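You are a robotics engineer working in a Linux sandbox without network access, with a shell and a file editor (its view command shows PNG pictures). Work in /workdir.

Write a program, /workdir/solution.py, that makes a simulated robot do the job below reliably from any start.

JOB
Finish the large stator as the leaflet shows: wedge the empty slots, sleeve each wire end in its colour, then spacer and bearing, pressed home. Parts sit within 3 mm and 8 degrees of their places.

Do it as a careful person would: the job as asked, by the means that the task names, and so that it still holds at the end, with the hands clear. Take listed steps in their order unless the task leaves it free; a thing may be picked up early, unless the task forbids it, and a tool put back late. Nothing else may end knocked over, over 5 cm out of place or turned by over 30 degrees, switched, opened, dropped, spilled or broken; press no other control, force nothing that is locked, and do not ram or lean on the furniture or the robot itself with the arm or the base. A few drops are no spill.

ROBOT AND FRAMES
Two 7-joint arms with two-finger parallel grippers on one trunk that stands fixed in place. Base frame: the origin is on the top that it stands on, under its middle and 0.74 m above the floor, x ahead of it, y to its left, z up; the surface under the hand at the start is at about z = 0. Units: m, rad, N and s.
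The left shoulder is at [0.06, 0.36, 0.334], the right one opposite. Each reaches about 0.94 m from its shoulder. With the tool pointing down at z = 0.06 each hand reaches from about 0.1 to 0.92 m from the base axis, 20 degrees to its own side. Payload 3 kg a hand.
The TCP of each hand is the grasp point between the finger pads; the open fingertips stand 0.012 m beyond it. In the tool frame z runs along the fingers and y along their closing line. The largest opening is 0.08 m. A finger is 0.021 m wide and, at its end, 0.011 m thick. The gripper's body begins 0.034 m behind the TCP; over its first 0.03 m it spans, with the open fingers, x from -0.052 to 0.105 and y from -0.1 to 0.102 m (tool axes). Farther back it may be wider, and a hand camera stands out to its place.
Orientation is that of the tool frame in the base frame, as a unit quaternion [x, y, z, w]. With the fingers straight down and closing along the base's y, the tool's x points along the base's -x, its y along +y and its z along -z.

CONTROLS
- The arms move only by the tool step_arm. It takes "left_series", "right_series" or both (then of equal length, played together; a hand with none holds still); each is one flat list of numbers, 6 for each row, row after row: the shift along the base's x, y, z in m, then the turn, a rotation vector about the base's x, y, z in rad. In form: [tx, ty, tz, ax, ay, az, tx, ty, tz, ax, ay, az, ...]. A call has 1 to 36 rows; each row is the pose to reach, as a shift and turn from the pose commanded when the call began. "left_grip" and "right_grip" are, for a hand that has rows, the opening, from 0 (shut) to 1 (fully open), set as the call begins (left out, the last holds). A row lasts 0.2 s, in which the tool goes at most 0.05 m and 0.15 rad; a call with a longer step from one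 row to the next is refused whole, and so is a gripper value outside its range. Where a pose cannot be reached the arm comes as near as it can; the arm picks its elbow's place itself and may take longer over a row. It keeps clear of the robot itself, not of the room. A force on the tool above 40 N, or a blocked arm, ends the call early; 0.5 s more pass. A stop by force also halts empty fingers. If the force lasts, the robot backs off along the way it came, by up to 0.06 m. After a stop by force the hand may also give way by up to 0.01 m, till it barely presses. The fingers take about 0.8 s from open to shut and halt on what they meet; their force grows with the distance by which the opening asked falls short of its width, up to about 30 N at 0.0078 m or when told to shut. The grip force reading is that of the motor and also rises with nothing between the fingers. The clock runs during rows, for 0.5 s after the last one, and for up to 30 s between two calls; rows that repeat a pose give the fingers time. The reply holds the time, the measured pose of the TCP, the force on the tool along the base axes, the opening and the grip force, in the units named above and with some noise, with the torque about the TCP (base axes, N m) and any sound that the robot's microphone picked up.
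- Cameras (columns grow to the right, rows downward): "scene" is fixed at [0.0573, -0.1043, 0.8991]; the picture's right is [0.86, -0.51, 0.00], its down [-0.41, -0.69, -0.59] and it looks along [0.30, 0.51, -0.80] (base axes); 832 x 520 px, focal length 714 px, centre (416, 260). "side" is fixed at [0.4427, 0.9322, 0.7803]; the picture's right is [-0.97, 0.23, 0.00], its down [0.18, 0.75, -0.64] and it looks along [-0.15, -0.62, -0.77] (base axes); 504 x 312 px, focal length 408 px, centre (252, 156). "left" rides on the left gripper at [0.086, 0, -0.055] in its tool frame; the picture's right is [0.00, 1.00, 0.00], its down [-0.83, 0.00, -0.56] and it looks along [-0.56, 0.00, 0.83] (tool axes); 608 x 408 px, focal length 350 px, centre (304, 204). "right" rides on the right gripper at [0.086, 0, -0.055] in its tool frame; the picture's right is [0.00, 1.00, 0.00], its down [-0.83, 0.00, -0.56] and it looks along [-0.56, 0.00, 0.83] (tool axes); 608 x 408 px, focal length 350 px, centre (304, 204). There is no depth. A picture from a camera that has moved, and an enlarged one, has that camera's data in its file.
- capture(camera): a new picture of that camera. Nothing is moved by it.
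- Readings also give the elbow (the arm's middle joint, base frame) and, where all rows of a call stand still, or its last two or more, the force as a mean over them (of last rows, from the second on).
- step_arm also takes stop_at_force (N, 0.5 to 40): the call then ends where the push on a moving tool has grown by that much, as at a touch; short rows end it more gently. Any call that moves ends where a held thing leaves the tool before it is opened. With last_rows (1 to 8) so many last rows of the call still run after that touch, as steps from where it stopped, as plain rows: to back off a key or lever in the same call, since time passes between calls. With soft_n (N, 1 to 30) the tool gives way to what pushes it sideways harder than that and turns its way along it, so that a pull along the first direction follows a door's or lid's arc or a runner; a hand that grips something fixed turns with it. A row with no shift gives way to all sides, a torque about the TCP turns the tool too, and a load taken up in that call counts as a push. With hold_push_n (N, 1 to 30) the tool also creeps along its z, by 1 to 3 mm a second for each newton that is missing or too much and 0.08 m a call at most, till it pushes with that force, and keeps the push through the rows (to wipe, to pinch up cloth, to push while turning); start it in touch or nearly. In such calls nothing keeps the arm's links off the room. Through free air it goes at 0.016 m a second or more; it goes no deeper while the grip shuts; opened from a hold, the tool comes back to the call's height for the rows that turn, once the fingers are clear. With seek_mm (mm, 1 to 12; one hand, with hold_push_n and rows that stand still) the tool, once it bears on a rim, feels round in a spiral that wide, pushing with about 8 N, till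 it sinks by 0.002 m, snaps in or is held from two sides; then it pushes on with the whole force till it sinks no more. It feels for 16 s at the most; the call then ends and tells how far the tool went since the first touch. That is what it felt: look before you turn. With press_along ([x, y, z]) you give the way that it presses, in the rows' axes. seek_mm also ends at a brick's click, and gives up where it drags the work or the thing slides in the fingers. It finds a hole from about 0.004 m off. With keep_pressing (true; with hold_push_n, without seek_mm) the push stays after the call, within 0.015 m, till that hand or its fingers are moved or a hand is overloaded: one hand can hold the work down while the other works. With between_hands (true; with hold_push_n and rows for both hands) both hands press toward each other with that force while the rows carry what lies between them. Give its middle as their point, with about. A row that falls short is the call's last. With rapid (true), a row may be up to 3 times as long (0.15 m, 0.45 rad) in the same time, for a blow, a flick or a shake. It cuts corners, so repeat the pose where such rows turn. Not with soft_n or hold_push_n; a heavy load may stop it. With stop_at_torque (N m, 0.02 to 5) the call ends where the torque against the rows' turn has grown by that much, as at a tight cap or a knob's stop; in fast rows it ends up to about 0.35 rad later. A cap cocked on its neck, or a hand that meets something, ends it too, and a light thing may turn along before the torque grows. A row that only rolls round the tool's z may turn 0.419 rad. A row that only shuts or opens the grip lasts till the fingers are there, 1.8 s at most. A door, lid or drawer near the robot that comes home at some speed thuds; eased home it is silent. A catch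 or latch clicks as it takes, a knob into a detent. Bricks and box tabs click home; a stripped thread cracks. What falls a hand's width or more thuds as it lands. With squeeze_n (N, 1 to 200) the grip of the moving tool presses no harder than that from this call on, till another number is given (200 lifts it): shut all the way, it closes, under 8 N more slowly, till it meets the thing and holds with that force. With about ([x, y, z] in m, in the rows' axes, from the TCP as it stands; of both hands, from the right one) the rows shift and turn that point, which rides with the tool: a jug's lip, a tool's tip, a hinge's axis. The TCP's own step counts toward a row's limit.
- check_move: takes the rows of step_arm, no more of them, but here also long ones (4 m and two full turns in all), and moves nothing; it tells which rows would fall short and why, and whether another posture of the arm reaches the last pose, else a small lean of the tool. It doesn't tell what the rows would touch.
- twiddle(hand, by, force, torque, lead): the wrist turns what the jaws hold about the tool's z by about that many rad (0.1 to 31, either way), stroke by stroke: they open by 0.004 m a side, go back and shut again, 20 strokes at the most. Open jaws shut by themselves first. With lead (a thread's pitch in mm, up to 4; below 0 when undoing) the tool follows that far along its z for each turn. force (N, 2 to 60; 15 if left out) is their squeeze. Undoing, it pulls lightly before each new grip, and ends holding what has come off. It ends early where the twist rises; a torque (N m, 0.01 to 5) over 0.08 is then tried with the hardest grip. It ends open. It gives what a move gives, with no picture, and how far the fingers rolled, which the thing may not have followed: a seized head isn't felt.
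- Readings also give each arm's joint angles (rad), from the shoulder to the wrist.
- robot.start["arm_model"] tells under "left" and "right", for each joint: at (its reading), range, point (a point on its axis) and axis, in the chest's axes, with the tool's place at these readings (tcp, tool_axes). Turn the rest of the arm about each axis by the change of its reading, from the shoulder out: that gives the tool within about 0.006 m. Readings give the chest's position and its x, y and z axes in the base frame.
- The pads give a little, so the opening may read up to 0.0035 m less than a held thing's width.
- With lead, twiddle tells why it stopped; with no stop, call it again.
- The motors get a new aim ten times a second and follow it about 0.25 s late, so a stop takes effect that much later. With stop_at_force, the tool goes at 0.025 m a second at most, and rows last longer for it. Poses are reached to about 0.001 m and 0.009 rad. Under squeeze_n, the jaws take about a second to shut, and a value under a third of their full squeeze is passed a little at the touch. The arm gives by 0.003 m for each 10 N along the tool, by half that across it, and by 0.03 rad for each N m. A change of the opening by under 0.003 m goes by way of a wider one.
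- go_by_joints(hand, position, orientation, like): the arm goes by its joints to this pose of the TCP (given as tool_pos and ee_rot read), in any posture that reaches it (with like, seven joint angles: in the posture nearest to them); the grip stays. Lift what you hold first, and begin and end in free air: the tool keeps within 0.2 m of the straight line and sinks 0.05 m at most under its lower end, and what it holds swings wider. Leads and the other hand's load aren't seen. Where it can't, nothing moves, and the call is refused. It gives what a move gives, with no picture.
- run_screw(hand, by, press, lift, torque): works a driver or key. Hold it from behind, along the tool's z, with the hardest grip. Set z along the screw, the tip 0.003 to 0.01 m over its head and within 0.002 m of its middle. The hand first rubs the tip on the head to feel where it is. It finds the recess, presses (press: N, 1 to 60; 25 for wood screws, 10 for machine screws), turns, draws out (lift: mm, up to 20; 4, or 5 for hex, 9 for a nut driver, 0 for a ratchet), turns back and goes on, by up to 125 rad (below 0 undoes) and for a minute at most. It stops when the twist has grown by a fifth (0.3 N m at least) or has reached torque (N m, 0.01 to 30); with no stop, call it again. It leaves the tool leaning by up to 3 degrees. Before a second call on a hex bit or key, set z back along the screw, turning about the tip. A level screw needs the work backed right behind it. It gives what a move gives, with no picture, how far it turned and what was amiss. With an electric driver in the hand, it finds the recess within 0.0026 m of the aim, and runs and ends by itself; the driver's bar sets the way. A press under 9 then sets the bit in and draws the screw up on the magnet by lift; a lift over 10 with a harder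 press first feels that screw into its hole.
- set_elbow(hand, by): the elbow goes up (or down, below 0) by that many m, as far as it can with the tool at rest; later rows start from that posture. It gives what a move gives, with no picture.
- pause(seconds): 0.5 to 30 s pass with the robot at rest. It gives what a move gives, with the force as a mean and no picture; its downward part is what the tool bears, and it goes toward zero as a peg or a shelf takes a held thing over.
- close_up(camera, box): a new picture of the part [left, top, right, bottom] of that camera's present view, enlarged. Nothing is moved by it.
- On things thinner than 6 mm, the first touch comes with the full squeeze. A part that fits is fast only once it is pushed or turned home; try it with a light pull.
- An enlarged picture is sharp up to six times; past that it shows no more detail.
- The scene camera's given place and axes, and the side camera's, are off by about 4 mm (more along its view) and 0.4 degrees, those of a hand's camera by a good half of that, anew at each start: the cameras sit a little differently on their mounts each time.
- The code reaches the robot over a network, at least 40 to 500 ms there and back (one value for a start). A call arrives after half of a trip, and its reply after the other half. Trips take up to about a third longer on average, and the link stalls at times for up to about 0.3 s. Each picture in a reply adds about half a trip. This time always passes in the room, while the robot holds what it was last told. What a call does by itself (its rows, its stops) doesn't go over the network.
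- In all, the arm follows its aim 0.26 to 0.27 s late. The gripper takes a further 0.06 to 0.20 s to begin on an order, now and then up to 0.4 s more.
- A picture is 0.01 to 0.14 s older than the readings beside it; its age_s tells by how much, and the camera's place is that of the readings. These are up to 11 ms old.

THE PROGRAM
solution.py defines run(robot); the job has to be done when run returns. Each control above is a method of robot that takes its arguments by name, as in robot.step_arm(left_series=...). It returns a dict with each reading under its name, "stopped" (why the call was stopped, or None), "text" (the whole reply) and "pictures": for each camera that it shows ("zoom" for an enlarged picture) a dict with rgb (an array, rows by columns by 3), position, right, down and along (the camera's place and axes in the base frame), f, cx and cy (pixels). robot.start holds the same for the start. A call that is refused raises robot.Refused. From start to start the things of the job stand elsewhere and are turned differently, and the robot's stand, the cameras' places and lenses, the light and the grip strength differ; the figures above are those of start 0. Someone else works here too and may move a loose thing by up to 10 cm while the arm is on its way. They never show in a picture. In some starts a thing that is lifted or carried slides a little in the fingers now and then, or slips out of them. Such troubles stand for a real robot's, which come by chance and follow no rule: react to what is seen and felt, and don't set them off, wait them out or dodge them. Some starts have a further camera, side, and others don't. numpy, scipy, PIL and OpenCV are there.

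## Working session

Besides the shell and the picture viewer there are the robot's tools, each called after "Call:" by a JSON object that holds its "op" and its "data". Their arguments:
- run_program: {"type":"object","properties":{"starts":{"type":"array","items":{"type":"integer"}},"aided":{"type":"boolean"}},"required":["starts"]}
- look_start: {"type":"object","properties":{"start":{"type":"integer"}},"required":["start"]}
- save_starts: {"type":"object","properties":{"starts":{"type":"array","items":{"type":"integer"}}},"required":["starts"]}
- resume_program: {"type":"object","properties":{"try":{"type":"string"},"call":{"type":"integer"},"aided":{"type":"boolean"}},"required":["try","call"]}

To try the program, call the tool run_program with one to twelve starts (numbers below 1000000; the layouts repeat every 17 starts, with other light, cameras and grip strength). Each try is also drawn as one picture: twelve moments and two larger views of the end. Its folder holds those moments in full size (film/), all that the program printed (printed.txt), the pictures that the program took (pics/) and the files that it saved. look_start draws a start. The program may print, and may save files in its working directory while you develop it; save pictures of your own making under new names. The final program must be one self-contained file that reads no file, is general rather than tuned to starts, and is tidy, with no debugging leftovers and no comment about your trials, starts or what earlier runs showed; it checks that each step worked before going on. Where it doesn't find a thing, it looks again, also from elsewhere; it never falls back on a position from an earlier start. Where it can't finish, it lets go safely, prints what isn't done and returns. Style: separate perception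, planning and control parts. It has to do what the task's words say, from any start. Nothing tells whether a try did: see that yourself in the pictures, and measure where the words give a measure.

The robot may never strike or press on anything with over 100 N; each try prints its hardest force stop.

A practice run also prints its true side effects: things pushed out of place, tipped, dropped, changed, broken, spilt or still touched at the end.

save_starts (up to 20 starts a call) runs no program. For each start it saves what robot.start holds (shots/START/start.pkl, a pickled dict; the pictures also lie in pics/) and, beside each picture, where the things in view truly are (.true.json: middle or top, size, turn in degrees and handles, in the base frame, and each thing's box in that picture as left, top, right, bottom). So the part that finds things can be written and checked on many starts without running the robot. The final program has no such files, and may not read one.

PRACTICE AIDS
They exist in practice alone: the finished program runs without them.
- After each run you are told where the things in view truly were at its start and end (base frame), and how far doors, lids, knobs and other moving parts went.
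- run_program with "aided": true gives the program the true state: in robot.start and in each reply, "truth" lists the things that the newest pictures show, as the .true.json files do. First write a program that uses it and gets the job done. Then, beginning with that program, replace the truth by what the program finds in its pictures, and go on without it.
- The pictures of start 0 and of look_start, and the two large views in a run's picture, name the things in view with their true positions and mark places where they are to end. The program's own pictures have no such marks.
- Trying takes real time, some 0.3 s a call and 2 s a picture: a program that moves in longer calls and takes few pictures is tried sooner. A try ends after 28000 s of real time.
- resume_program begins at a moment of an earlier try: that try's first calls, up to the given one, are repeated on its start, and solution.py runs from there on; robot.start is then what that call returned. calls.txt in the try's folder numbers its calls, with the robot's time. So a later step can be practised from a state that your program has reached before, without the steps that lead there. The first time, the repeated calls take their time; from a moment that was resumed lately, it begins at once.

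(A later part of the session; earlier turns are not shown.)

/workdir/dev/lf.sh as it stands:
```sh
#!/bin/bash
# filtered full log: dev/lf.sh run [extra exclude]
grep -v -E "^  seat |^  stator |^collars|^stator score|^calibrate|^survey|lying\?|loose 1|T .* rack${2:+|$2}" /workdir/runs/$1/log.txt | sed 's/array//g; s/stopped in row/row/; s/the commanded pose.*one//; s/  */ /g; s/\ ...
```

```bash
cd /workdir; cat src/50_job.py
```

```text
# ==========================================================================
# The job
# ==========================================================================

CLEAR_HEIGHT = 0.42
SURVEY_PLACES = ((0.385, 0.25, 0.55), (0.385, 0.48, 0.45), (0.385, 0.05, 0.45), (0.28, 0.28, 0.45))      # of the camera
TOUCH, PUSH, PRESS = 3.5, 7.0, 15.0
PROBES = np.array([(0, 0), (0, 0), (1, 0), (-1, 0), (0, 1), (0, -1), (2, 0), (-2, 0), (1, 0), (-1, 0)]) * 1.2 * MM
COSTLY = 13.0      # a part is rather moved to a bare spot first than taken to its seat by a plan that costs more
MOST_TRIES, MOST_SETBACKS = 8, 20


class Job:
    def __init__(self, robot):
        self.robot, self.scene = robot, Scene()
        self.planner = Planner(robot.start, self.scene)
        self.arms = {hand: Arm(robot, hand, self.planner) for hand in HANDS}
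        self.arm = self.arms['right']
        self.seat = self.transfer = self.stroke = None      # those under way
        self.held = None      # the pose, in the tool frame, of the part in the fingers
        self.tries, self.set_down = Counter(), []

    # Getting about

    def use(self, hand):
        """Let this hand work, with the other one out of its way."""
        if hand != self.arm.hand:
            self.arm.travel(PARKED[self.arm.hand])
            self.arms[hand].reply = self.arm.reply
            self.arm = self.arms[hand]
        if self.arm.mount is None and self.scene.seats:
            self.study_stator()

    def approach(self, stroke):
        """Go to the top of a stroke, and make sure that the arm can go down it."""
        self.stroke = stroke
        self.arm.travel(stroke.posture, stroke.high)
        if not self.arm.reaches(stroke.low):
            raise Setback('the place is out of reach')

    def withdraw(self):
        """Go back up the stroke that is under way."""
        stroke, self.stroke = self.stroke, None
        if stroke is not None:
            self.arm.rise(stroke.high[2, 3])

    def visit(self, views):
        """Go to one view after another with open fingers, leaving out those that the arm doesn't get to."""
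        for view in views:
            try:
                self.arm.travel(view.posture, view.high)
            except Setback:
                continue
            self.arm.grip(FULL_OPENING)
            yield view

    # Looking

    def overviews(self):
        """Pictures of the table from above, from one place after another."""
        self.use('left')
        for place in SURVEY_PLACES:
            tool = pose(place, [[0, 1, 0], [1, 0, 0], [0, 0, -1]]) @ np.linalg.inv(self.arm.camera)
            for _ in self.visit(self.planner.strokes('left', [tool], FULL_OPENING, shortest=0)):
                yield self.arm.overview()

    def pictures_of(self, points, distances):
        """Close pictures of these points from several sides."""
        views = plan_views(self.planner, self.arm.hand, self.arm.camera, points.mean(0), distances)
        return [self.arm.look(points) for _ in self.visit(views)]

    def stator_outline(self):
        return carried(self.scene.stator, arc((0, 0, RIM_TOP), STATOR_RADIUS + 12 * MM)[:, :3])

    def survey(self):
        """Find the stator, the things round it, and how far the job has come."""
        scene = self.scene
        for picture in self.overviews():
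            show('survey',picture,np.zeros((0,6))) #DBG
            stator = find_stator(picture)
            if stator is not None:
                scene.stator = stator
                read_overview(picture, scene)
                self.study_stator()
                picture.camera = picture.given @ self.arm.mount
                record('survey',self.arm.last,picture=picture,scene=scene) #DBG
                read_overview(picture, scene)
                log('survey',[(p.colour,p.pose[:2,3].round(3)) for p in scene.parts],len(scene.spots),'spots') #DBG
                return
        raise Setback('the stator is not found')

    def study_stator(self):
        """Look at the stator from all sides: that gives its pose, the camera's mount, and the state of the seats."""
        scene = self.scene
        pictures = self.pictures_of(self.stator_outline(), (0.33, 0.21, 0.21, 0.21))
        if len(pictures) < 2:
            raise Setback('the arm gets to no place from where to see the stator')
        record('calib',self.arm.last,pictures=pictures,scene=scene,hand=self.arm.hand) #DBG
        scene.stator, self.arm.mount = calibrate(pictures, scene.stator)
        for p in pictures: show('calib',p,placed(self.scene.stator,stator_edges())) #DBG
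        if not scene.seats:
            scene.seats = order_seats(self.planner, find_seats(pictures, scene.stator))
        for seat in scene.seats:
            if seat.shape not in RINGS or seat.state != 'home':
                seat.state = seat_state(pictures, scene.stator, seat)

    def sight_stator(self):
        """Measure the stator anew from where the hand is.  Returns the picture."""
        picture = self.arm.look(self.stator_outline())
        self.scene.stator = measure_stator(picture, self.scene.stator)
        return picture

    def sight_held(self, touched):
        """Measure anew how the part sits in the fingers."""
        arm, shape = self.arm, self.transfer.part.shape
        picture = arm.look(box_round(arm.pose @ self.held, shape, 10 * MM))
        record('held',arm.last,picture=picture,tool=arm.pose,part=self.transfer.part,held=self.held,opening=arm.width,touched=touched) #DBG
        self.held = measure_held(picture, arm.pose, shape, self.held, arm.width, touched)
        log('    pose-aim',((arm.pose-arm.aim)[:3,3]*1e3).round(2),'stator',(self.scene.stator[:3,3]*1e3).round(1)) #DBG
        true_held(arm.last,arm.pose@self.held,self.transfer.part) #DBG

    def search(self, seat):
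        """Find a part for the seat, wherever it stands or lies."""
        scene, shape = self.scene, seat.shape
        for picture in self.overviews():
            show('search',picture,np.zeros((0,6))); record('search',self.arm.last,picture=picture,scene=scene,seat=seat) #DBG
            racks, parts = find_racks(picture, scene.stator)
            scene.racks += [rack for rack in racks if all(gap(rack, known) > RACK_WIDTH / 2 for known in scene.racks)]
            parts = [part for part in parts if part.colour == seat.colour]
            if parts:
                return parts
            guesses = [part for part in self.set_down if part.colour == seat.colour]
            guesses += guess_lying(picture, scene, shape, seat.colour) + guess_upright(picture, scene, shape, seat.colour)
            fits = sorted((measure_loose([picture], guess) for guess in guesses),
                          key=lambda fit: 0.2 * (gap(fit[1].middle, scene.stator) < STATOR_RADIUS) - fit[0])      # it has look-alikes
            log('  guesses',[(round(s,2),'UL'[not g.upright],g.middle[:2,3].round(3)) for s,g in fits[:4]]) #DBG
            for guess in [guess for score, guess in fits[:2] if score > 0.35]:
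                pictures = self.pictures_of(box_round(guess.pose, shape, 20 * MM), (0.23, 0.23))
                record('loose',self.arm.last,pictures=[picture]+pictures,guess=guess,scene=scene) #DBG
                score, part = measure_loose([picture] + pictures, guess)
                if score > 0.45 and part.middle[2, 3] > scene.ground(part.middle[:3, 3]) - 5 * MM:
                    truth(self.robot,scene) #DBG
                    return [part]
        truth(self.robot,scene) #DBG
        self.tries[seat] += 2
        raise Setback('no part for it is found')

    # Handling

    def take(self, transfer):
        """Pick the part up."""
        self.use(transfer.pick.hand)
        arm, part, grip, stroke = self.arm, transfer.part, transfer.grip, transfer.pick
        arm.grip(grip.opening)
        self.approach(stroke)
        goal = shift(z=-grip.hover) @ stroke.low
        planned = part.pose = goal @ grip.held
        arm.glide(shift(z=SHORT_STROKE) @ stroke.low)
        pictures = [arm.look(box_round(part.pose, part.shape, 10 * MM))]
        part.pose = measure_part(pictures, part)
        goal = pose(part.pose[:3, 3]) @ turn(z=rotation_between(planned, part.pose)[2]) @ pose(-planned[:3, 3]) @ goal
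        arm.glide(shift(z=(12 if grip.hover else 22) * MM) @ goal)
        stopped = ( #DBG
        arm.move(shift(z=-2 * grip.hover) @ goal, 0.7 * MM if grip.hover else 3 * MM, rest=2, force=TOUCH if grip.hover else 5.0)
        ) #DBG
        log('  pick err',((arm.pose-goal)[:3,3]*1e3).round(2),bool(stopped),arm.reading('contact_force')) #DBG
        if arm.pose[2, 3] > goal[2, 3] + 3 * MM + grip.hover:
            raise Setback('the fingers met something')
        pictures.append(arm.look(box_round(part.pose, part.shape, 6 * MM)))
        part.pose = measure_part(pictures, part)
        arm.grip(0)
        log('  width',arm.width,arm.reading('contact_force')) #DBG
        if not max(grip.width - 3.5 * MM, 0.8 * MM) < arm.width < grip.opening - 6 * MM:
            arm.grip(grip.opening)
            raise Setback('the grip missed')
        seen = np.linalg.inv(arm.pose) @ part.middle
        seen[1, 3] = 0      # the pads centre the part and square it
        self.held = squared(seen, np.array([0, 1, 0])) @ shift(z=part.shape.length / 2)
        log('  held0',((self.held-grip.held)[:3,3]*1e3).round(2),(rotation_between(grip.held,self.held)/DEG).round(1)) #DBG
        self.scene.parts.remove(part)
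        self.transfer, arm.load, arm.gripped = transfer, box_round(self.held, part.shape, 4 * MM), arm.width
        self.withdraw()
        maybe_drop(self,part) #DBG

    def put_down(self, stroke):
        """Lower the held part till it touches, and let it go."""
        arm, part, grip = self.arm, self.transfer.part, self.transfer.grip
        self.approach(stroke)
        arm.glide(shift(z=15 * MM) @ stroke.low)
        arm.move(shift(z=-10 * MM) @ stroke.low, MM, force=TOUCH)
        log('  put err',((arm.pose-stroke.low)[:3,3]*1e3).round(2)) #DBG
        part.pose = arm.pose @ self.held
        part.pose = levelled(part.middle) @ shift(z=part.shape.length / 2)
        part.pose[2, 3] += self.scene.ground(part.middle[:3, 3]) - box_round(part.pose, part.shape)[:, 2].min()
        self.scene.parts.append(part)
        self.set_down.append(replace(part))
        arm.let_go(grip.opening)
        self.withdraw()

    def tool_at(self, seat, top, probe=(0, 0)):
        """The tool's pose, on the stroke under way, that has the held part's top at this height over its seat."""
        heading = symmetries(seat.shape)[self.stroke.index]
        return seat.pose(self.scene.stator, top) @ heading @ shift(*probe) @ np.linalg.inv(self.held)

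    def feel_in(self, seat, probe):
        """Lower the held part into its seat, this far off the aim.  Returns whether the seat has caught it."""
        arm, shape = self.arm, seat.shape
        over = shape.entry + shape.length

        def lower(top, step, force):
            return arm.move(self.tool_at(seat, top, probe), step, rest=1, force=force)

        def foot():
            entry = seat.pose(self.scene.stator, shape.entry)
            return carried(np.linalg.inv(entry) @ arm.pose @ self.held, np.array([0, 0, -shape.length]))

        stopped = lower(over + 3 * MM, 3 * MM, TOUCH) or lower(over - 4 * MM, 0.7 * MM, TOUCH)
        log('  entry',probe*1e3,(foot()*1e3).round(2),bool(stopped),arm.reading('contact_force')) #DBG
        if stopped and (shape in RINGS or foot()[2] > -1.5 * MM):
            return foot()[2] < -shape.caught
        if shape is SLEEVE:      # it might swing aside and pass the wire
            lower(over - 10 * MM, 1.5 * MM, PUSH)
            self.sight_held(touched=True)
            log('  aside',(foot()*1e3).round(2)) #DBG
            if np.linalg.norm(foot()[:2]) > 3 * MM or foot()[2] > -shape.caught:
                return False
        lower(shape.release, 1.5 * MM if shape is SLEEVE else 0.7 * MM, PUSH)
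        log('  down',(foot()*1e3).round(2),bool(arm.reply['stopped']),arm.reading('contact_force')) #DBG
        return foot()[2] < -shape.caught

    def insert(self, seat):
        """Bring the held part into its seat, and let it go there."""
        arm, grip, over = self.arm, self.transfer.grip, seat.shape.entry + seat.shape.length
        self.approach(self.transfer.place)
        touched = False
        for probe in PROBES:
            tool = self.tool_at(seat, over + 15 * MM)
            too_low = RIM_TOP + 70 * MM - (tool @ arm.camera)[2, 3]      # for the camera to see the stator
            arm.glide(shift(z=max(min(too_low, self.stroke.high[2, 3] - tool[2, 3]), 0)) @ tool)
            self.sight_stator()
            self.sight_held(touched)
            if np.linalg.norm(rotation_between(grip.held, self.held)) > 7 * DEG:      # the hand must come another way
                self.withdraw()
                grip, touched = replace(grip, held=self.held), False
                places = plan_places(self.planner, arm.hand, seat, grip)
                if not places:
                    raise Setback('the part has swung too far in the fingers')
                self.approach(places[0])
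            elif self.feel_in(seat, probe):
                arm.let_go(grip.width + LETTING_GO)
                return self.withdraw()
            else:
                touched = True
                arm.rise(self.tool_at(seat, over + 8 * MM)[2, 3])
        raise Setback('the part does not go in')

    def press(self, seat):
        """Press the part home with the fingertips, and feel where it then stands."""
        stroke, shape = plan_press(self.planner, seat, self.arm.hand), seat.shape
        if stroke is None:
            raise Setback('neither hand can press there')
        planned = np.linalg.inv(self.scene.stator) @ shift(z=-HOVER) @ stroke.low
        self.use(stroke.hand)
        arm = self.arm
        arm.grip(shape.straddle)
        self.approach(stroke)
        above = shift(z=shape.entry + shape.length - shape.home + 3 * MM)
        arm.glide(above @ self.scene.stator @ planned)
        self.sight_stator()
        home = self.scene.stator @ planned
        arm.glide(above @ home)
        stopped = (arm.move(shift(z=4 * MM) @ home, 1.2 * MM, force=PRESS)
                   or arm.move(shift(z=-9 * MM) @ home, 0.6 * MM, force=PRESS))
        proud = arm.pose[2, 3] - home[2, 3]
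        log('press',seat,round(proud*1e3,2),bool(stopped),'snap' in arm.reply['text'],'tilt',round(np.arcsin(home[2,0])/DEG)) #DBG
        if not stopped or abs(proud) > 2.5 * MM:
            raise Setback(f'pressed, the fingertips stand {proud / MM:.1f} mm above its home')
        seat.state = 'home'
        self.withdraw()

    # The order of things

    def advance(self, seat):
        """Do the next step for this seat: press its part home, fit it, or first move it to a better place."""
        scene = self.scene
        if seat.state == 'on':
            return self.press(seat)
        if seat.shape in RINGS and self.tries[seat] > 2:      # look at it closely this time
            scene.parts = [part for part in scene.parts if part.colour != seat.colour]
        if not any(part.colour == seat.colour for part in scene.parts):
            scene.parts += self.search(seat)
        parts = [part for part in scene.parts if part.colour == seat.colour]
        transfer = plan_transfer(self.planner, parts, seat, self.arm.hand)
        if transfer is None or transfer.cost > COSTLY:
            relocation = plan_relocation(self.planner, parts[0], seat, self.arm.hand)
            if relocation is not None:
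                log_plan('RELOCATE',seat,relocation,self) #DBG
                self.take(relocation)
                return self.put_down(relocation.place)
        if transfer is None:
            self.tries[seat] += 2
            raise Setback('neither hand can bring the part there')
        log_plan('',seat,transfer,self) #DBG
        self.take(transfer)
        self.insert(seat)
        self.arm.grip(self.arm.width + APPROACH)
        seat.state = 'on' if seat.shape in RINGS else seat_state([self.sight_stator()], scene.stator, seat)
        if seat.state == 'empty':
            raise Setback('the part is not seen in its seat')

    def back_off(self):
        """Get the hand clear, and lay down what it holds: on a bare spot, or else where it came from."""
        self.withdraw()
        if self.arm.load is not None:
            transfer = self.transfer
            puts = plan_put_downs(self.planner, transfer.part, transfer.grip, transfer.pick)
            self.put_down(puts[0] if puts else transfer.pick)

    def next_seat(self):
        """The first seat that is not done and still has tries left.  The bearing waits for the spacer."""
        for seat in self.scene.seats:
            if seat.state != 'home' and self.tries[seat] < MOST_TRIES:
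                return seat
            if seat.state != 'home' and seat.shape is SPACER:
                break
        return None

    def work(self):
        """Take stock, then fill the seats in their order, till a look at the stator shows nothing more to do."""
        self.seat = None
        self.back_off()
        self.survey()
        while (seat := self.next_seat()) is not None:
            self.seat = seat
            self.tries[seat] += 1
            self.advance(seat)
            if self.next_seat() is None:
                self.seat = None
                self.study_stator()

    def do(self):
        for arm in self.arms.values():
            arm.rise(CLEAR_HEIGHT)
        for _ in range(MOST_SETBACKS):
            try:
                self.work()
                break
            except (Setback, self.robot.Refused) as setback:
                print(f'{self.seat or "Taking stock"}: {setback}')
                log('SETBACK',self.seat,setback,'t',self.arm.reply['time'],'tcp',self.arm.pose[:3,3],'w',self.arm.width) #DBG
                show('setback',self.arm.picture(self.robot.capture(camera=self.arm.hand)['pictures'][self.arm.hand]),np.zeros((0,6))) #DBG
                if self.stroke is not None and not isinstance(setback, Slip):
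                    self.planner.failed.append(self.stroke)
        try:
            self.back_off()
            self.arm.travel(PARKED[self.arm.hand])
        except (Setback, self.robot.Refused) as setback:
            print(f'Clearing the hands: {setback}')

    def undone(self):
        return [str(seat) for seat in self.scene.seats if seat.state != 'home'] if self.scene.seats else ['everything']


def run(robot):
    job = Job(robot)
    job.do()
    print('Not done: ' + ', '.join(job.undone()) if job.undone() else 'The stator is finished.')
    log('END',job.undone(),'t',job.arm.reply['time']) #DBG
```

```bash
cd /workdir; sed -n 240,262p src/30_plan.py; ls runs/033_start4 | head -5; W=170 dev/lf.sh 033_start4 "pose-aim|held0|HEARD|other posture|  part |TRUE-est"
```

```text
        distance = np.minimum(distance.reshape(links.shape[:2]), self.headroom(links)) - links[..., 3]
        shoulder, wrist = upper[:, :7, None], lower[:, None, 4:] + [0, 0, 0, 15 * MM]
        own = np.linalg.norm(shoulder[..., :3] - wrist[..., :3], axis=-1) - shoulder[..., 3] - wrist[..., 3]
        arms = np.concatenate([upper, np.tile(self.idle_arm[hand] + [0, 0, 0, 15 * MM], (len(upper), 1, 1))], 1)
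        arms = np.concatenate([arms, np.full(arms.shape[:2] + (1,), margin)], 2)
        return np.minimum(np.minimum(distance.min(1), own.min((1, 2))) / margin,
                          room_round_boxes(chain.forward(postures)[0], HAND_BODY, arms))

    def strokes(self, hand, lows, opening, aim=None, shortest=SHORT_STROKE):
        """The best stroke down to each of these poses that has one, the best of all first."""
        chain, obstacles, lows = self.chains[hand], obstacles_of(self.scene, aim), np.array(lows)
        room = self.hand_room(lows, hand_boxes(opening), obstacles) if len(lows) else np.zeros(0)
        clear = np.flatnonzero(room > LEAST_ROOM)
        if not len(clear):
            return []
        seeds = chain.seeds(lows[clear])
        postures, index = seeds.reshape(-1, 7), np.repeat(clear, seeds.shape[1])
        room, slack, found = room[index], np.full(len(index), np.inf), {}
        for rise, onward in ((0.0, 0.0), (0.5, 0.0), (1.0, 0.0), (1.0, 0.5), (1.0, 1.0)):
            goals = lows[index]
            goals[:, 2, 3] += rise * shortest
            goals[:, 2, 3] += onward * np.maximum(TRAVEL_HEIGHT - goals[:, 2, 3], 0)
            before = postures
calls.txt
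d001_survey.jpg
d002_calib.jpg
d003_calib.jpg
d004_calib.jpg
STRESS {'white': 1, 'red': 1, 'brass': 1}
 wedge at 90 degrees left 1.68 tilt 18 18 w 3 t 48.4
 pick err [-0.74 -0.32 0.34] False [-0.1 -0.3 -0.2]
 width 0.002 [1.1 0.1 0.1]
FORCED DROP white [0.342 0.485 0.18]
 T slot wedge [0.342, 0.482, 0.002] -83.0 90
SETBACK wedge at 90 degrees forced t 108.6 tcp [0.341 0.485 0.18] w 0.0502
 guesses [(0.95, 'L', ([0.343, 0.481])), (0.6, 'L', ([0.294, 0.397])), (0.49, 'L', ([0.345, 0.448])), (0.44, 'U', ([0.344, 0.474]))]
 loose 3 white [0.92, 0.79] 1.0 [0.342 0.482 0.002] axis [-0.13 0.99 -0.01] y [-0.98 -0.13 -0.15]
 T slot wedge [0.342, 0.482, 0.002] -83.0 90
SETBACK wedge at 90 degrees neither hand can bring the part there t 186.8 tcp [0.384 0.495 0.18] w 0.08
 guesses [(0.95, 'L', ([0.342, 0.483])), (0.7, 'U', ([0.342, 0.484])), (0.58, 'L', ([0.293, 0.398])), (0.48, 'L', ([0.344, 0.45]))]
 loose 3 white [0.92, 0.75] 1.0 [0.342 0.482 0.003] axis [-0.13 0.99 0.01] y [-0.97 -0.12 -0.2]
 T slot wedge [0.342, 0.482, 0.002] -83.0 90
SETBACK wedge at 90 degrees neither hand can bring the part there t 301.4 tcp [0.383 0.497 0.18] w 0.08
 guesses [(0.95, 'L', ([0.341, 0.483])), (0.6, 'L', ([0.293, 0.398])), (0.46, 'U', ([0.342, 0.476])), (0.45, 'L', ([0.344, 0.449]))]
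 loose 3 white [0.9, 0.74] 1.0 [0.342 0.482 0.003] axis [-0.14 0.99 -0.] y [-0.95 -0.14 -0.3]
 T slot wedge [0.342, 0.482, 0.002] -83.0 90
SETBACK wedge at 90 degrees neither hand can bring the part there t 419.7 tcp [0.382 0.497 0.18] w 0.08
 red sleeve right 6.19 tilt -12 -12 w 7 t 491.2
 pick err [-0.58 -0.21 -0.12] False [-0.2 -0.4 -0.6]
 width 0.0057 [1.3 -0.3 0.5]
FORCED DROP red [0.316 0.377 0.173]
 T slot wedge [0.342, 0.482, 0.002] -83.0 90
SETBACK red sleeve forced t 565.7 tcp [0.316 0.377 0.173] w 0.05
 guesses [(0.53, 'U', ([0.305, 0.396])), (0.25, 'L', ([0.253, -0.047])), (0.18, 'U', ([0.258, -0.032])), (0.17, 'U', ([0.278, -0.04]))]
 loose 3 red [0.19] 0.33 [0.305 0.398 0.006] axis [-0.2 0.18 0.96] y [0.51 0.86 -0.05]
 guesses [(0.18, 'L', ([0.295, 0.344])), (0.0, 'L', ([0.299, 0.355])), (0.07, 'L', ([0.315, 0.382])), (0.02, 'L', ([0.34, 0.402]))]
 guesses [(0.31, 'U', ([0.275, -0.047])), (0.25, 'U', ([0.263, -0.028])), (0.1, 'L', ([0.302, 0.436])), (0.0, 'L', ([0.311, 0.421]))]
 guesses [(0.29, 'L', ([0.254, -0.049])), (0.1, 'U', ([0.28, -0.036])), (0.26, 'L', ([0.313, 0.374])), (0.03, 'U', ([0.262, -0.04]))]
 T slot wedge [0.342, 0.482, 0.002] -83.0 90
SETBACK red sleeve no part for it is found t 679.5 tcp [0.32 0.28 0.357] w 0.08
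 guesses [(0.3, 'L', ([0.253, -0.047])), (0.23, 'L', ([0.303, 0.402])), (0.16, 'U', ([0.258, -0.031])), (0.05, 'U', ([0.278, -0.039]))]
 guesses [(0.18, 'L', ([0.297, 0.344])), (0.0, 'L', ([0.278, 0.356])), (0.19, 'L', ([0.343, 0.389])), (0.1, 'L', ([0.32, 0.38]))]
 guesses [(0.27, 'U', ([0.277, -0.048])), (0.21, 'U', ([0.263, -0.028])), (0.15, 'L', ([0.301, 0.438])), (0.06, 'L', ([0.308, 0.421]))]
 guesses [(0.3, 'L', ([0.254, -0.048])), (0.1, 'U', ([0.275, -0.035])), (0.02, 'L', ([0.268, -0.044])), (0.0, 'U', ([0.262, -0.036]))]
 T slot wedge [0.342, 0.482, 0.002] -83.0 90
SETBACK red sleeve no part for it is found t 777.2 tcp [0.32 0.28 0.357] w 0.08
END ['wedge at 90 degrees', 'red sleeve', 'brass spacer'] t 792.7
```

```bash
cd /workdir; W=170 dev/lf.sh 033_start6 "pose-aim|held0|HEARD|other posture|  part |TRUE-est"
```

```text
STRESS {'white': 1, 'yellow': 1, 'steel': 1}
 wedge at 270 degrees left 1.82 tilt 18 18 w 3 t 46.8
 pick err [0.5 0.42 -1.26] False [-0.6 0.8 -0.8]
 width 0.0019 [0. -0.1 0.1]
FORCED DROP white [0.367 0.302 0.181]
 T slot wedge [0.361, 0.284, 0.002] -120.0 90
SETBACK wedge at 270 degrees forced t 103.4 tcp [0.367 0.303 0.181] w 0.0497
 guesses [(0.93, 'L', ([0.36, 0.285])), (0.68, 'U', ([0.306, 0.271])), (0.58, 'U', ([0.382, -0.042])), (0.52, 'L', ([0.237, 0.091]))]
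 loose 3 white [0.91, 0.83] 1.0 [0.361 0.285 0.003] axis [-0.5 -0.87 0.] y [-0.82 0.47 -0.31]
 T slot wedge [0.361, 0.284, 0.002] -120.0 90
SETBACK wedge at 270 degrees neither hand can bring the part there t 177.3 tcp [0.402 0.27 0.18] w 0.0795
 guesses [(0.93, 'L', ([0.36, 0.285])), (0.68, 'U', ([0.306, 0.271])), (0.55, 'L', ([0.237, 0.091])), (0.54, 'U', ([0.41, -0.043]))]
 loose 3 white [0.92, 0.83] 1.0 [0.361 0.284 0.003] axis [-0.5 -0.87 0.01] y [-0.82 0.47 -0.32]
 T slot wedge [0.361, 0.284, 0.002] -120.0 90
SETBACK wedge at 270 degrees neither hand can bring the part there t 290.6 tcp [0.401 0.27 0.18] w 0.0795
 guesses [(0.93, 'L', ([0.36, 0.285])), (0.67, 'U', ([0.306, 0.271])), (0.57, 'U', ([0.409, -0.041])), (0.54, 'L', ([0.237, 0.091]))]
 loose 3 white [0.92, 0.82] 1.0 [0.36 0.285 0.002] axis [-0.5 -0.86 0.01] y [-0.82 0.47 -0.31]
 T slot wedge [0.361, 0.284, 0.002] -120.0 90
SETBACK wedge at 270 degrees neither hand can bring the part there t 403.9 tcp [0.402 0.27 0.18] w 0.0795
 yellow sleeve left 0.51 tilt 0 0 w 7 t 470.5
 pick err [0.44 -0.25 -0.4] False [-1.2 -0.5 0.9]
 width 0.0057 [0.3 0.5 0.7]
FORCED DROP yellow [0.292 -0.003 0.19]
 T yellow sleeve [0.301, 0.035, 0.007] -23.0 76
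 T slot wedge [0.361, 0.284, 0.002] -120.0 90
SETBACK yellow sleeve forced t 502.5 tcp [0.292 -0.003 0.19] w 0.0497
 guesses [(0.38, 'U', ([0.302, 0.033])), (0.25, 'L', ([0.299, 0.025])), (0.0, 'L', ([0.304, 0.019])), (0.0, 'L', ([0.254, 0.067]))]
 loose 3 yellow [0.3] 0.56 [0.299 0.031 0.015] axis [-0.02 0.6 0.8] y [1. 0.01 0.02]
 guesses [(0.21, 'L', ([0.411, 0.193])), (0.04, 'U', ([0.412, 0.207]))]
 guesses [(0.66, 'L', ([0.3, 0.034])), (0.08, 'U', ([0.304, 0.024])), (0.0, 'L', ([0.297, 0.057])), (-0.0, 'L', ([0.303, 0.012]))]
 loose 3 yellow [0.68] 1.0 [0.301 0.034 0.006] axis [0.19 0.96 0.18] y [-0.98 0.19 -0.]
 T yellow sleeve [0.301, 0.035, 0.007] -23.0 76
 T slot wedge [0.361, 0.284, 0.002] -120.0 90
RELOCATE yellow sleeve left 10.4 tilt -17 -17 w 7 t 608.6
 pick err [0.29 -0.84 1.29] False [-0.8 0.3 0.]
 width 0.0 [0.4 -0.4 4.8]
SETBACK yellow sleeve the grip missed t 655.5 tcp [0.304 0.034 0.023] w 0.017
 guesses [(0.3, 'U', ([0.302, 0.033])), (0.26, 'L', ([0.299, 0.025])), (0.15, 'L', ([0.279, 0.066])), (0.0, 'L', ([0.305, 0.018]))]
 guesses [(0.24, 'L', ([0.411, 0.192])), (0.07, 'L', ([0.411, 0.203])), (0.04, 'U', ([0.411, 0.206]))]
 guesses [(0.7, 'L', ([0.299, 0.035])), (0.06, 'U', ([0.304, 0.024])), (0.0, 'L', ([0.296, 0.058])), (0.0, 'L', ([0.293, 0.024]))]
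 loose 3 yellow [0.59] 1.0 [0.3 0.035 0.007] axis [0.04 0.96 0.29] y [-1. 0.05 -0.01]
 T yellow sleeve [0.3, 0.035, 0.007] -17.0 76
 T slot wedge [0.361, 0.284, 0.002] -120.0 90
RELOCATE yellow sleeve left 9.26 tilt -22 -22 w 7 t 753.7
 pick err [-0. -0.22 -0.09] False [-0.9 0.7 -0.3]
 width 0.0001 [-0.2 -1.2 2.8]
SETBACK yellow sleeve the grip missed t 793.2 tcp [0.299 0.036 0.024] w 0.0169
 no route left [0.874, -0.012, 0.145, 2.482, -0.25, 1.002, -3.456] [0.85, 0.25, -2.15, 1.95, 0.2, 1.3, -0.8]
END ['wedge at 270 degrees', 'yellow sleeve', 'brass spacer', 'steel bearing'] t 797.9
```

```bash
cd /workdir; W=170 dev/lf.sh 033_start7 "pose-aim|held0|HEARD|other posture|  part |TRUE-est"
```

```text
STRESS {'white': 1, 'blue': 1, 'brass': 1}
 wedge at 270 degrees right 3.33 tilt 0 0 w 11 t 45.6
 pick err [0.2 0.16 0.1] False [-0.1 0.6 0.3]
 width 0.0105 [0.5 0. 0.5]
FORCED DROP white [0.328 0.298 0.194]
 T slot wedge [0.327, 0.313, 0.002] -171.0 90
SETBACK wedge at 270 degrees forced t 141.8 tcp [0.328 0.299 0.195] w 0.0503
 guesses [(0.95, 'L', ([0.327, 0.312])), (0.56, 'L', ([0.287, 0.095])), (0.5, 'L', ([0.238, 0.145])), (0.43, 'L', ([0.239, 0.18]))]
 loose 3 white [0.95, 0.8] 1.0 [0.328 0.312 0.002] axis [-0.98 -0.18 -0.05] y [-0.18 0.98 -0.]
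 T slot wedge [0.327, 0.313, 0.002] -171.0 90
RELOCATE wedge at 270 degrees left 10.58 tilt 32 32 w 11 side t 223.6
 pick err [-0.86 0.58 -0.94] True [-0.3 0.3 0.1]
 width 0.0103 [0.5 0.6 0.3]
 put err [0.04 -0.19 -2.43]
 wedge at 270 degrees left 5.67 tilt 35 -55 w 11 side t 300.7
 pick err [-0.18 0.16 0.15] True [0. 0.4 0.3]
 width 0.0103 [-0.1 -0.7 0.8]
 held wedge False (0.83, ([0.33, -0.03, 0.33]), ([0., 1., 0.])) (0.83, ([0.34, -0.03, 0.35]), ([0.1, 1.2, 0.]))
 entry [0. 0.] [0.07 0.06 -4.15] False [-0.5 2.3 0.5]
 down [-0.17 0.62 -6.02] False [-1.2 2. 1.1]
SETBACK wedge at 270 degrees the part is not seen in its seat t 356.3 tcp [0.311 0.098 0.18] w 0.0273
 blue sleeve left 2.31 tilt 23 23 w 7 t 398.1
 pick err [0.31 -0.53 0.15] False [-0.3 0.3 0.2]
 width 0.0059 [0. 0.6 1.3]
FORCED DROP blue [0.163 0.092 0.183]
 T blue sleeve [0.172, 0.082, 0.003] -133.0 90
SETBACK blue sleeve forced t 436.4 tcp [0.163 0.092 0.183] w 0.0501
 guesses [(0.64, 'L', ([0.171, 0.08])), (0.16, 'L', ([0.166, 0.086])), (0.09, 'L', ([0.179, 0.077])), (0.08, 'L', ([0.339, 0.154]))]
 loose 3 blue [0.71] 1.0 [0.172 0.082 0.003] axis [-0.73 0.68 -0.02] y [-0.68 -0.73 -0.]
 T blue sleeve [0.172, 0.082, 0.003] -133.0 90
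RELOCATE blue sleeve left 10.1 tilt 8 8 w 32 side t 502.0
 pick err [0.08 -0.02 -0.06] True [0.3 0.1 0.8]
 width 0.0314 [0.1 0.3 -0.2]
 put err [-0.32 -0.02 -2.75]
 blue sleeve left 3.75 tilt 45 -45 w 7 side t 573.3
 pick err [0.16 1.03 0.09] True [0.2 0.5 1.2]
 width 0.0056 [0.6 -0.5 0.7]
 held sleeve False (0.86, ([-0.03, -0.09, -0.02]), ([0.1, 0., -0.])) (0.87, ([0.02, -0.11, -0.09]), ([0.1, -0.9, -0.]))
 entry [0. 0.] [-0.42 0.17 -4.07] False [0.1 0.5 0.2]
 held sleeve True (0.82, ([0.01, 0.02, 0.01]), ([0., -0., -0.])) (0.82, ([0.06, 0., -0.05]), ([0., -0.9, -0.]))
 aside [-0.57 0.14 -10.45]
 down [-0.64 0.49 -36.75] False [-2.1 2.8 3.]
RELOCATE brass spacer left 9.77 tilt 52 52 w 22 t 628.8
 pick err [-0.03 0.12 0.18] False [-0.6 0.3 0.2]
 width 0.0 [0. -0.3 0.]
SETBACK brass spacer the grip missed t 670.5 tcp [0.127 0.246 0.02] w 0.032
SETBACK brass spacer neither hand can bring the part there t 712.1 tcp [0.318 0.176 0.188] w 0.0802
 guesses [(0.89, 'U', ([0.121, 0.273])), (0.62, 'L', ([0.361, 0.23])), (0.61, 'L', ([0.266, 0.239])), (0.49, 'U', ([0.357, 0.234]))]
 T blue sleeve [0.336, 0.144, 0.094] 100.0 180
SETBACK brass spacer neither hand can bring the part there t 776.8 tcp [0.426 0.25 0.457] w 0.0802
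 guesses [(0.91, 'U', ([0.123, 0.274])), (0.52, 'U', ([0.358, 0.234])), (0.51, 'L', ([0.362, 0.234])), (0.45, 'L', ([0.119, 0.273]))]
 T blue sleeve [0.336, 0.144, 0.094] 100.0 180
SETBACK brass spacer neither hand can bring the part there t 837.4 tcp [0.426 0.25 0.457] w 0.0802
END ['brass spacer'] t 859.4
```

```bash
cd /workdir; W=170 dev/lf.sh 033_start8 "pose-aim|held0|HEARD|other posture|  part "
```

```text
STRESS {'white': 1, 'yellow': 1, 'brass': 1}
 wedge at 270 degrees left 2.5 tilt 18 18 w 3 t 42.2
 pick err [0.15 -0.15 0.04] False [0. 0. -0.3]
 width 0.0021 [-0.1 -0.1 0.1]
FORCED DROP white [0.384 0.247 0.184]
 T slot wedge [0.296, 0.257, 0.002] -143.0 90
SETBACK wedge at 270 degrees forced t 97.5 tcp [0.384 0.247 0.184] w 0.0506
 guesses [(0.93, 'L', ([0.295, 0.257])), (0.59, 'U', ([0.297, 0.338])), (0.59, 'L', ([0.293, 0.146])), (0.48, 'L', ([0.369, 0.097]))]
 loose 3 white [0.93, 0.81] 1.0 [0.295 0.257 0.003] axis [0.96 -0.28 -0.06] y [-0.27 -0.95 0.14]
 T slot wedge [0.296, 0.257, 0.002] -143.0 90
SETBACK wedge at 270 degrees neither hand can bring the part there t 160.6 tcp [0.296 0.252 0.18] w 0.0801
 guesses [(0.94, 'L', ([0.296, 0.257])), (0.6, 'L', ([0.294, 0.146])), (0.57, 'U', ([0.298, 0.338])), (0.46, 'L', ([0.345, 0.098]))]
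 loose 3 white [0.89, 0.8] 1.0 [0.296 0.257 0.002] axis [0.96 -0.27 -0.06] y [-0.28 -0.96 -0.02]
 T slot wedge [0.296, 0.257, 0.002] -143.0 90
RELOCATE wedge at 270 degrees right 9.32 tilt 9 9 w 11 side t 260.3
 pick err [0.07 0.46 -0.3] True [0. 0.1 1.1]
 width 0.0101 [0. -0.5 0.4]
 put err [0.6 0.41 -2.65]
 wedge at 270 degrees right 4.55 tilt 45 -45 w 11 side t 372.0
 pick err [-0.04 -0.31 -0.01] True [-0.6 0. 0.7]
 width 0.01 [-0.2 0.4 0.6]
 held wedge False (0.81, ([0.16, 0.01, 0.13]), ([-0.1, -0.3, 0.])) (0.82, ([0.28, 0.01, 0.01]), ([-0.1, -2.3, -0.]))
 TRUE-est [0.3 0. 0.3] tilt 0 est tilt 0.4
 entry [0. 0.] [0.15 0.21 -4.03] False [0.1 0.5 0.3]
 down [0.05 0.21 -6.33] False [0.2 0.8 1.]
 yellow sleeve right 0.41 tilt 0 0 w 7 t 420.7
 pick err [-0.23 0.03 -0.2] False [0. 1. 0.4]
 width 0.0058 [0.1 0.2 -0.8]
FORCED DROP yellow [0.315 -0.019 0.189]
 T yellow sleeve [0.409, -0.019, 0.003] -170.0 90
SETBACK yellow sleeve forced t 445.8 tcp [0.315 -0.019 0.19] w 0.0504
 guesses [(0.61, 'L', ([0.409, -0.019])), (0.5, 'U', ([0.409, -0.018])), (0.4, 'U', ([0.407, -0.007])), (0.11, 'L', ([0.407, -0.009]))]
 loose 3 yellow [0.69] 1.0 [0.408 -0.019 0.004] axis [-0.17 0.99 -0.01] y [-0.99 -0.17 0.]
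 T yellow sleeve [0.409, -0.019, 0.003] -170.0 90
 yellow sleeve left 3.68 tilt 45 -45 w 7 side t 509.0
 pick err [0.36 -0.07 -0.72] True [-0.5 -0.9 0.4]
 width 0.0054 [-0.1 0.1 0.]
 held sleeve False (0.92, ([0.39, 0.02, 0.34]), ([0., -0.4, 0.])) (0.93, ([0.44, 0.01, 0.3]), ([-0., -1.3, 0.]))
 TRUE-est [-0. -0.6 0.3] tilt 1 est tilt 0.6
 entry [0. 0.] [-0.72 0.04 -3.71] False [0.5 -0.3 -0.6]
 held sleeve True (0.86, ([0.01, -0.05, 0.01]), ([0., -0., 0.])) (0.88, ([0.14, -0.04, -0.17]), ([0., -2.5, 0.]))
 TRUE-est [0.7 -0.4 0.4] tilt 1 est tilt 0.1
 aside [0.35 -0.11 -10.22]
 down [-0.21 -0.11 -36.72] False [0.1 -0.7 -0.6]
 brass spacer left 1.72 tilt 18 18 w 22 t 564.6
 pick err [-0.24 -0.29 0.44] False [0.1 -0.5 -0.1]
 width 0.0205 [0.5 0. -0.1]
FORCED DROP brass [0.364 0.124 0.179]
SETBACK brass spacer forced t 596.3 tcp [0.364 0.124 0.179] w 0.0503
 wedge at 270 degrees left 2.94 tilt 18 18 w 3 t 631.5
 pick err [-0.61 0.14 -0.36] False [0.6 -0.4 0.2]
 width 0.0019 [0.1 0.2 0.1]
SETBACK wedge at 270 degrees something is in the way (row 16 (left hand): the force on the tool changed by as much as was asked; the commanded pose now lies on the row's 
 put err [0.54 -0.34 -2.66]
 wedge at 270 degrees left 3.4 tilt -18 -18 w 3 t 730.8
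 pick err [0.14 -0.1 0.44] False [0.1 -0.3 0.]
 width 0.0019 [0.6 -0.1 0.1]
 held wedge False (0.66, ([-0.01, 0.01, -0.03]), ([-0.1, -0., 0.])) (0.66, ([-0.01, 0.01, -0.03]), ([-0.1, -0., 0.]))
 TRUE-est [0.8 -0.1 -0.9] tilt 1 est tilt 0.3
 entry [0. 0.] [0.79 0.1 16.44] True [-0.4 -0.4 0.3]
 held wedge True (0.65, ([0.02, 0.09, -0.04]), ([-0.1, -0.4, 0.])) (0.65, ([0.02, 0.09, -0.04]), ([-0.1, -0.4, 0.]))
 TRUE-est [0.9 -0.6 0.4] tilt 1 est tilt 0.3
 entry [0. 0.] [0.8 0.28 16.87] True [0.7 -1.2 2.4]
 held wedge True (0.7, ([0.02, -0.06, -0.01]), ([-0., -0.3, 0.])) (0.7, ([-0.34, -0.04, -0.37]), ([-0., 2.4, -0.]))
 TRUE-est [0.5 -0.3 0.3] tilt 2 est tilt 0.1
 entry [1.2 0.] [1.47 0.9 16.33] True [0.7 -2. 3.9]
 held wedge True (0.62, ([0.01, 0.02, -0.12]), ([-0.1, -0.5, 0.])) (0.63, ([0.38, 0.01, 0.36]), ([-0.1, -3.3, 0.]))
 TRUE-est [0.3 -0. -0.3] tilt 2 est tilt 0.4
 entry [-1.2 0.] [-1.01 -0.28 17.57] True [0.2 -1. 2.2]
 held wedge True (0.63, ([-0.01, -0.01, -0.04]), ([-0.1, 0., 0.])) (0.63, ([-0.01, -0.01, -0.04]), ([-0.1, 0., 0.]))
 TRUE-est [0.1 0.3 0.] tilt 2 est tilt 0.3
 entry [0. 1.2] [0.17 -0.13 16.96] True [0.1 -0.9 3.8]
 held wedge True (0.66, ([-0.01, 0., -0.07]), ([-0., -0.1, 0.])) (0.67, ([-0.33, 0.01, -0.37]), ([-0.1, 2.2, -0.]))
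 TRUE-est [0.1 0.4 0.2] tilt 2 est tilt 0.1
 entry [0. -1.2] [0.27 -0.03 17.02] True [-1. -2. 4.6]
 held wedge True (0.53, ([-0.01, 0.03, -0.08]), ([-0.1, -0.2, -0.])) (0.55, ([1.32, -0.03, 0.6]), ([-0., -15.3, 0.]))
 TRUE-est [0.1 0.2 0.1] tilt 2 est tilt 0.2
 entry [2.4 0.] [0.04 -0.28 17.23] True [-0.2 -0.9 2.8]
 held wedge True (0.5, ([-0., -0.13, -0.09]), ([0., -0.3, 0.])) (0.53, ([1.32, -0.21, 0.61]), ([0.1, -15.3, 0.]))
 TRUE-est [0.2 -0.1 -0.2] tilt 2 est tilt 0.1
 entry [-2.4 0.] [-1.19 -1.09 16.37] True [0.3 -0.9 -0.3]
 held wedge True (0.44, ([0.05, -0.25, -0.09]), ([0.1, -0.8, 0.])) (0.56, ([1.16, -0.17, 5.82]), ([0.1, -24.5, 0.]))
 TRUE-est [0.3 -0.6 0.3] tilt 2 est tilt 0.5
 entry [1.2 0.] [-1.84 0.23 -1.18] True [-0.4 0.2 0.9]
 held wedge True (0.53, ([-0.03, -0.1, 0.03]), ([0.1, 0.4, 0.])) (0.48, ([1.27, -0.06, 5.07]), ([0.2, -11.3, 0.]))
 TRUE-est [0.3 -0.5 0.3] tilt 3 est tilt 0.5
 entry [-1.2 0.] [2.24 0.95 4.74] True [0.2 0.7 1.2]
SETBACK wedge at 270 degrees the part does not go in t 808.2 tcp [0.36 0.113 0.109] w 0.0019
 put err [-0.22 -0.2 -2.56]
 guesses [(0.5, 'L', ([0.411, 0.111])), (0.38, 'U', ([0.406, 0.234])), (0.33, 'U', ([0.315, 0.233])), (0.32, 'L', ([0.288, 0.324]))]
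 loose 3 brass [0.27] 0.86 [0.409 0.105 -0.002] axis [0.93 0. -0.37] y [-0.01 1. -0.03]
 loose 3 brass [0.29] 1.0 [0.408 0.234 -0.002] axis [-0.13 -0.05 0.99] y [-0.5 0.87 -0.02]
 guesses [(0.37, 'U', ([0.316, 0.468])), (0.33, 'L', ([0.412, 0.224])), (0.28, 'U', ([0.315, 0.24])), (0.27, 'L', ([0.412, 0.233]))]
 loose 3 brass [0.26] 1.0 [0.315 0.467 0.011] axis [-0.01 0.05 1.] y [0.5 0.87 -0.04]
 guesses [(0.32, 'U', ([0.466, 0.078])), (0.3, 'L', ([0.356, 0.099])), (0.3, 'L', ([0.354, 0.099])), (0.29, 'L', ([0.366, 0.099]))]
 guesses [(0.47, 'U', ([0.381, 0.103])), (0.39, 'U', ([0.312, 0.234])), (0.38, 'L', ([0.354, 0.24])), (0.38, 'L', ([0.355, 0.24]))]
 loose 3 brass [0.23] 0.39 [0.378 0.107 0.029] axis [-0.25 0.3 0.92] y [0.54 0.83 -0.12]
 loose 3 brass [0.26] 0.88 [0.314 0.234 0.005] axis [-0.33 0.08 0.94] y [0.47 0.88 0.1]
 T slot wedge [0.36, 0.115, 0.059] -90.0 4
SETBACK brass spacer no part for it is found t 982.0 tcp [0.356 0.234 0.18] w 0.0796
END ['wedge at 270 degrees', 'brass spacer'] t 994.2
```

```bash
cd /workdir; W=190 dev/lf.sh 033_start0 "pose-aim|HEARD|other posture|guesses" | sed -n '/blue sleeve/,$p' | head -60
```

```text
 blue sleeve left 0.99 tilt 6 6 w 7 t 249.2
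 part blue 0.77 1.0 [0.86 0.04 0.] [-0.51 -0.92 -0.]
 pick err [-0.8 -0.33 0.37] False [0.1 0.2 -0.3]
 part blue 0.72 1.0 [-0.05 0.05 0.01] [-0.12 -0.22 -0.]
 width 0.0056 [-0.6 0.9 -0.5]
 held0 [-0.53 0. 0.3] [0. -1.1 -0.]
FORCED DROP blue [0.396 0.292 0.179]
 T blue sleeve [0.384, 0.291, 0.008] -25.0 109
 T slot wedge [0.52, 0.608, 0.006] 136.0 90
SETBACK blue sleeve forced t 275.9 tcp [0.396 0.292 0.179] w 0.0495
 loose 3 blue [0.53] 1.0 [0.384 0.291 0.009] axis [0.13 0.93 0.35] y [-0.99 0.14 0.]
 T blue sleeve [0.384, 0.291, 0.008] -25.0 109
 T slot wedge [0.52, 0.608, 0.006] 136.0 90
RELOCATE blue sleeve left 9.88 tilt 35 35 w 7 t 341.6
 part blue 0.61 1.0 [0.36 0.13 -0.] [0.01 0.09 -0.25]
 pick err [0.25 0.52 0.65] False [-0.6 0.2 -0.1]
 part blue 0.54 1.0 [-0.06 -0.1 -1.24] [0. 0.03 -0.07]
 width 0.0 [-0.3 0.5 0.1]
SETBACK blue sleeve the grip missed t 388.2 tcp [0.384 0.284 0.026] w 0.0168
 loose 3 blue [0.56] 1.0 [0.384 0.291 0.008] axis [0.14 0.93 0.33] y [-0.99 0.15 0.]
 T blue sleeve [0.384, 0.291, 0.008] -25.0 109
 T slot wedge [0.52, 0.608, 0.006] 136.0 90
RELOCATE blue sleeve left 9.44 tilt 34 34 w 7 t 452.1
 part blue 0.54 1.0 [0.24 0.02 -0.] [-0.01 -0.05 0.15]
 pick err [-0.21 1.05 -0.67] False [-0.2 0.4 -0.2]
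 part blue 0.43 1.0 [-0.13 -0.17 -2.09] [0.01 0.06 -0.17]
 width 0.0003 [-0.1 -1.9 5.5]
SETBACK blue sleeve the grip missed t 491.8 tcp [0.384 0.284 0.024] w 0.0167
 loose 3 blue [0.57] 1.0 [0.381 0.289 0.008] axis [0.18 0.94 0.3] y [-0.98 0.19 0.]
 T blue sleeve [0.381, 0.29, 0.008] -53.0 107
 T slot wedge [0.52, 0.608, 0.006] 136.0 90
RELOCATE blue sleeve left 8.73 tilt 33 33 w 7 t 553.1
 part blue 0.37 1.0 [0.07 0.48 0.] [-0.01 -0.08 0.24]
 pick err [-0.11 0.43 0.2] False [0.2 0.3 0.3]
 part blue 0.31 1.0 [0.23 -0.54 -1.47] [0.03 0.15 -0.48]
SETBACK blue sleeve the part is not where it was seen t 588.0 tcp [0.378 0.282 0.023] w 0.0171
 loose 3 blue [0.52] 1.0 [0.38 0.29 0.009] axis [0.2 0.96 0.2] y [-0.98 0.21 0.]
 T blue sleeve [0.381, 0.29, 0.008] -53.0 107
 T slot wedge [0.52, 0.608, 0.006] 136.0 90
RELOCATE blue sleeve left 9.3 tilt -25 -25 w 7 t 657.3
 part blue 0.67 1.0 [0.06 -0.63 0.01] [0.04 0.25 1.74]
 pick err [0.01 0.36 -1.21] False [-0.6 0. -0.6]
 part blue 0.55 1.0 [0.09 -0.43 0.23] [0.01 0.07 -0.33]
 width 0.0049 [0.6 -1.1 1.1]
 held0 [0.02 3.01 -1.07] [-3.2 0.2 -6.8]
 refused [-0.686 -0.735 1.272 2.84 0.422 0.801 1.62] [0.761 -0.289 -0.033 2.781 0.054 1.079 -3.047]
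 put err [0.5 -0.6 -0.84]
 blue sleeve left 4.6 tilt 46 -55 w 7 side t 733.8
 part blue 0.72 1.0 [-1.89 2.53 0.] [0.07 -0.05 0.44]
 pick err [0.27 -0.12 -0.25] True [-0.9 -1.2 -0.2]
 part blue 0.65 1.0 [0.03 -0.1 0.73] [-0.02 0.01 -0.1]
 width 0.0054 [0.1 0.2 0.4]
 held0 [1.05 0. -0.63] [0. -0.1 -0.]
 held sleeve False (0.76, ([0.01, 0.2, 0.15]), ([-0.1, 1.4, 0.])) (0.75, ([-0.07, 0.21, -0.13]), ([-0.1, -0.7, -0.]))
 TRUE-est [-3.2 -2.3 1.4] tilt 12 est tilt 1.3
 entry [0. 0.] [-0.8 1.05 -4.78] False [-0.7 0.5 -0.4]
 held sleeve True (0.66, ([0.05, -0.05, 0.1]), ([0., 0.7, 0.])) (0.85, ([1.16, -0.04, -1.75]), ([-0.1, -22.8, -0.]))
 TRUE-est [-3. -2.1 1.7] tilt 13 est tilt 0.9
 aside [-0.6 0.72 -10.07]
 down [-1.18 -1.9 -30.67] True [-3.5 -0.3 0.]
```

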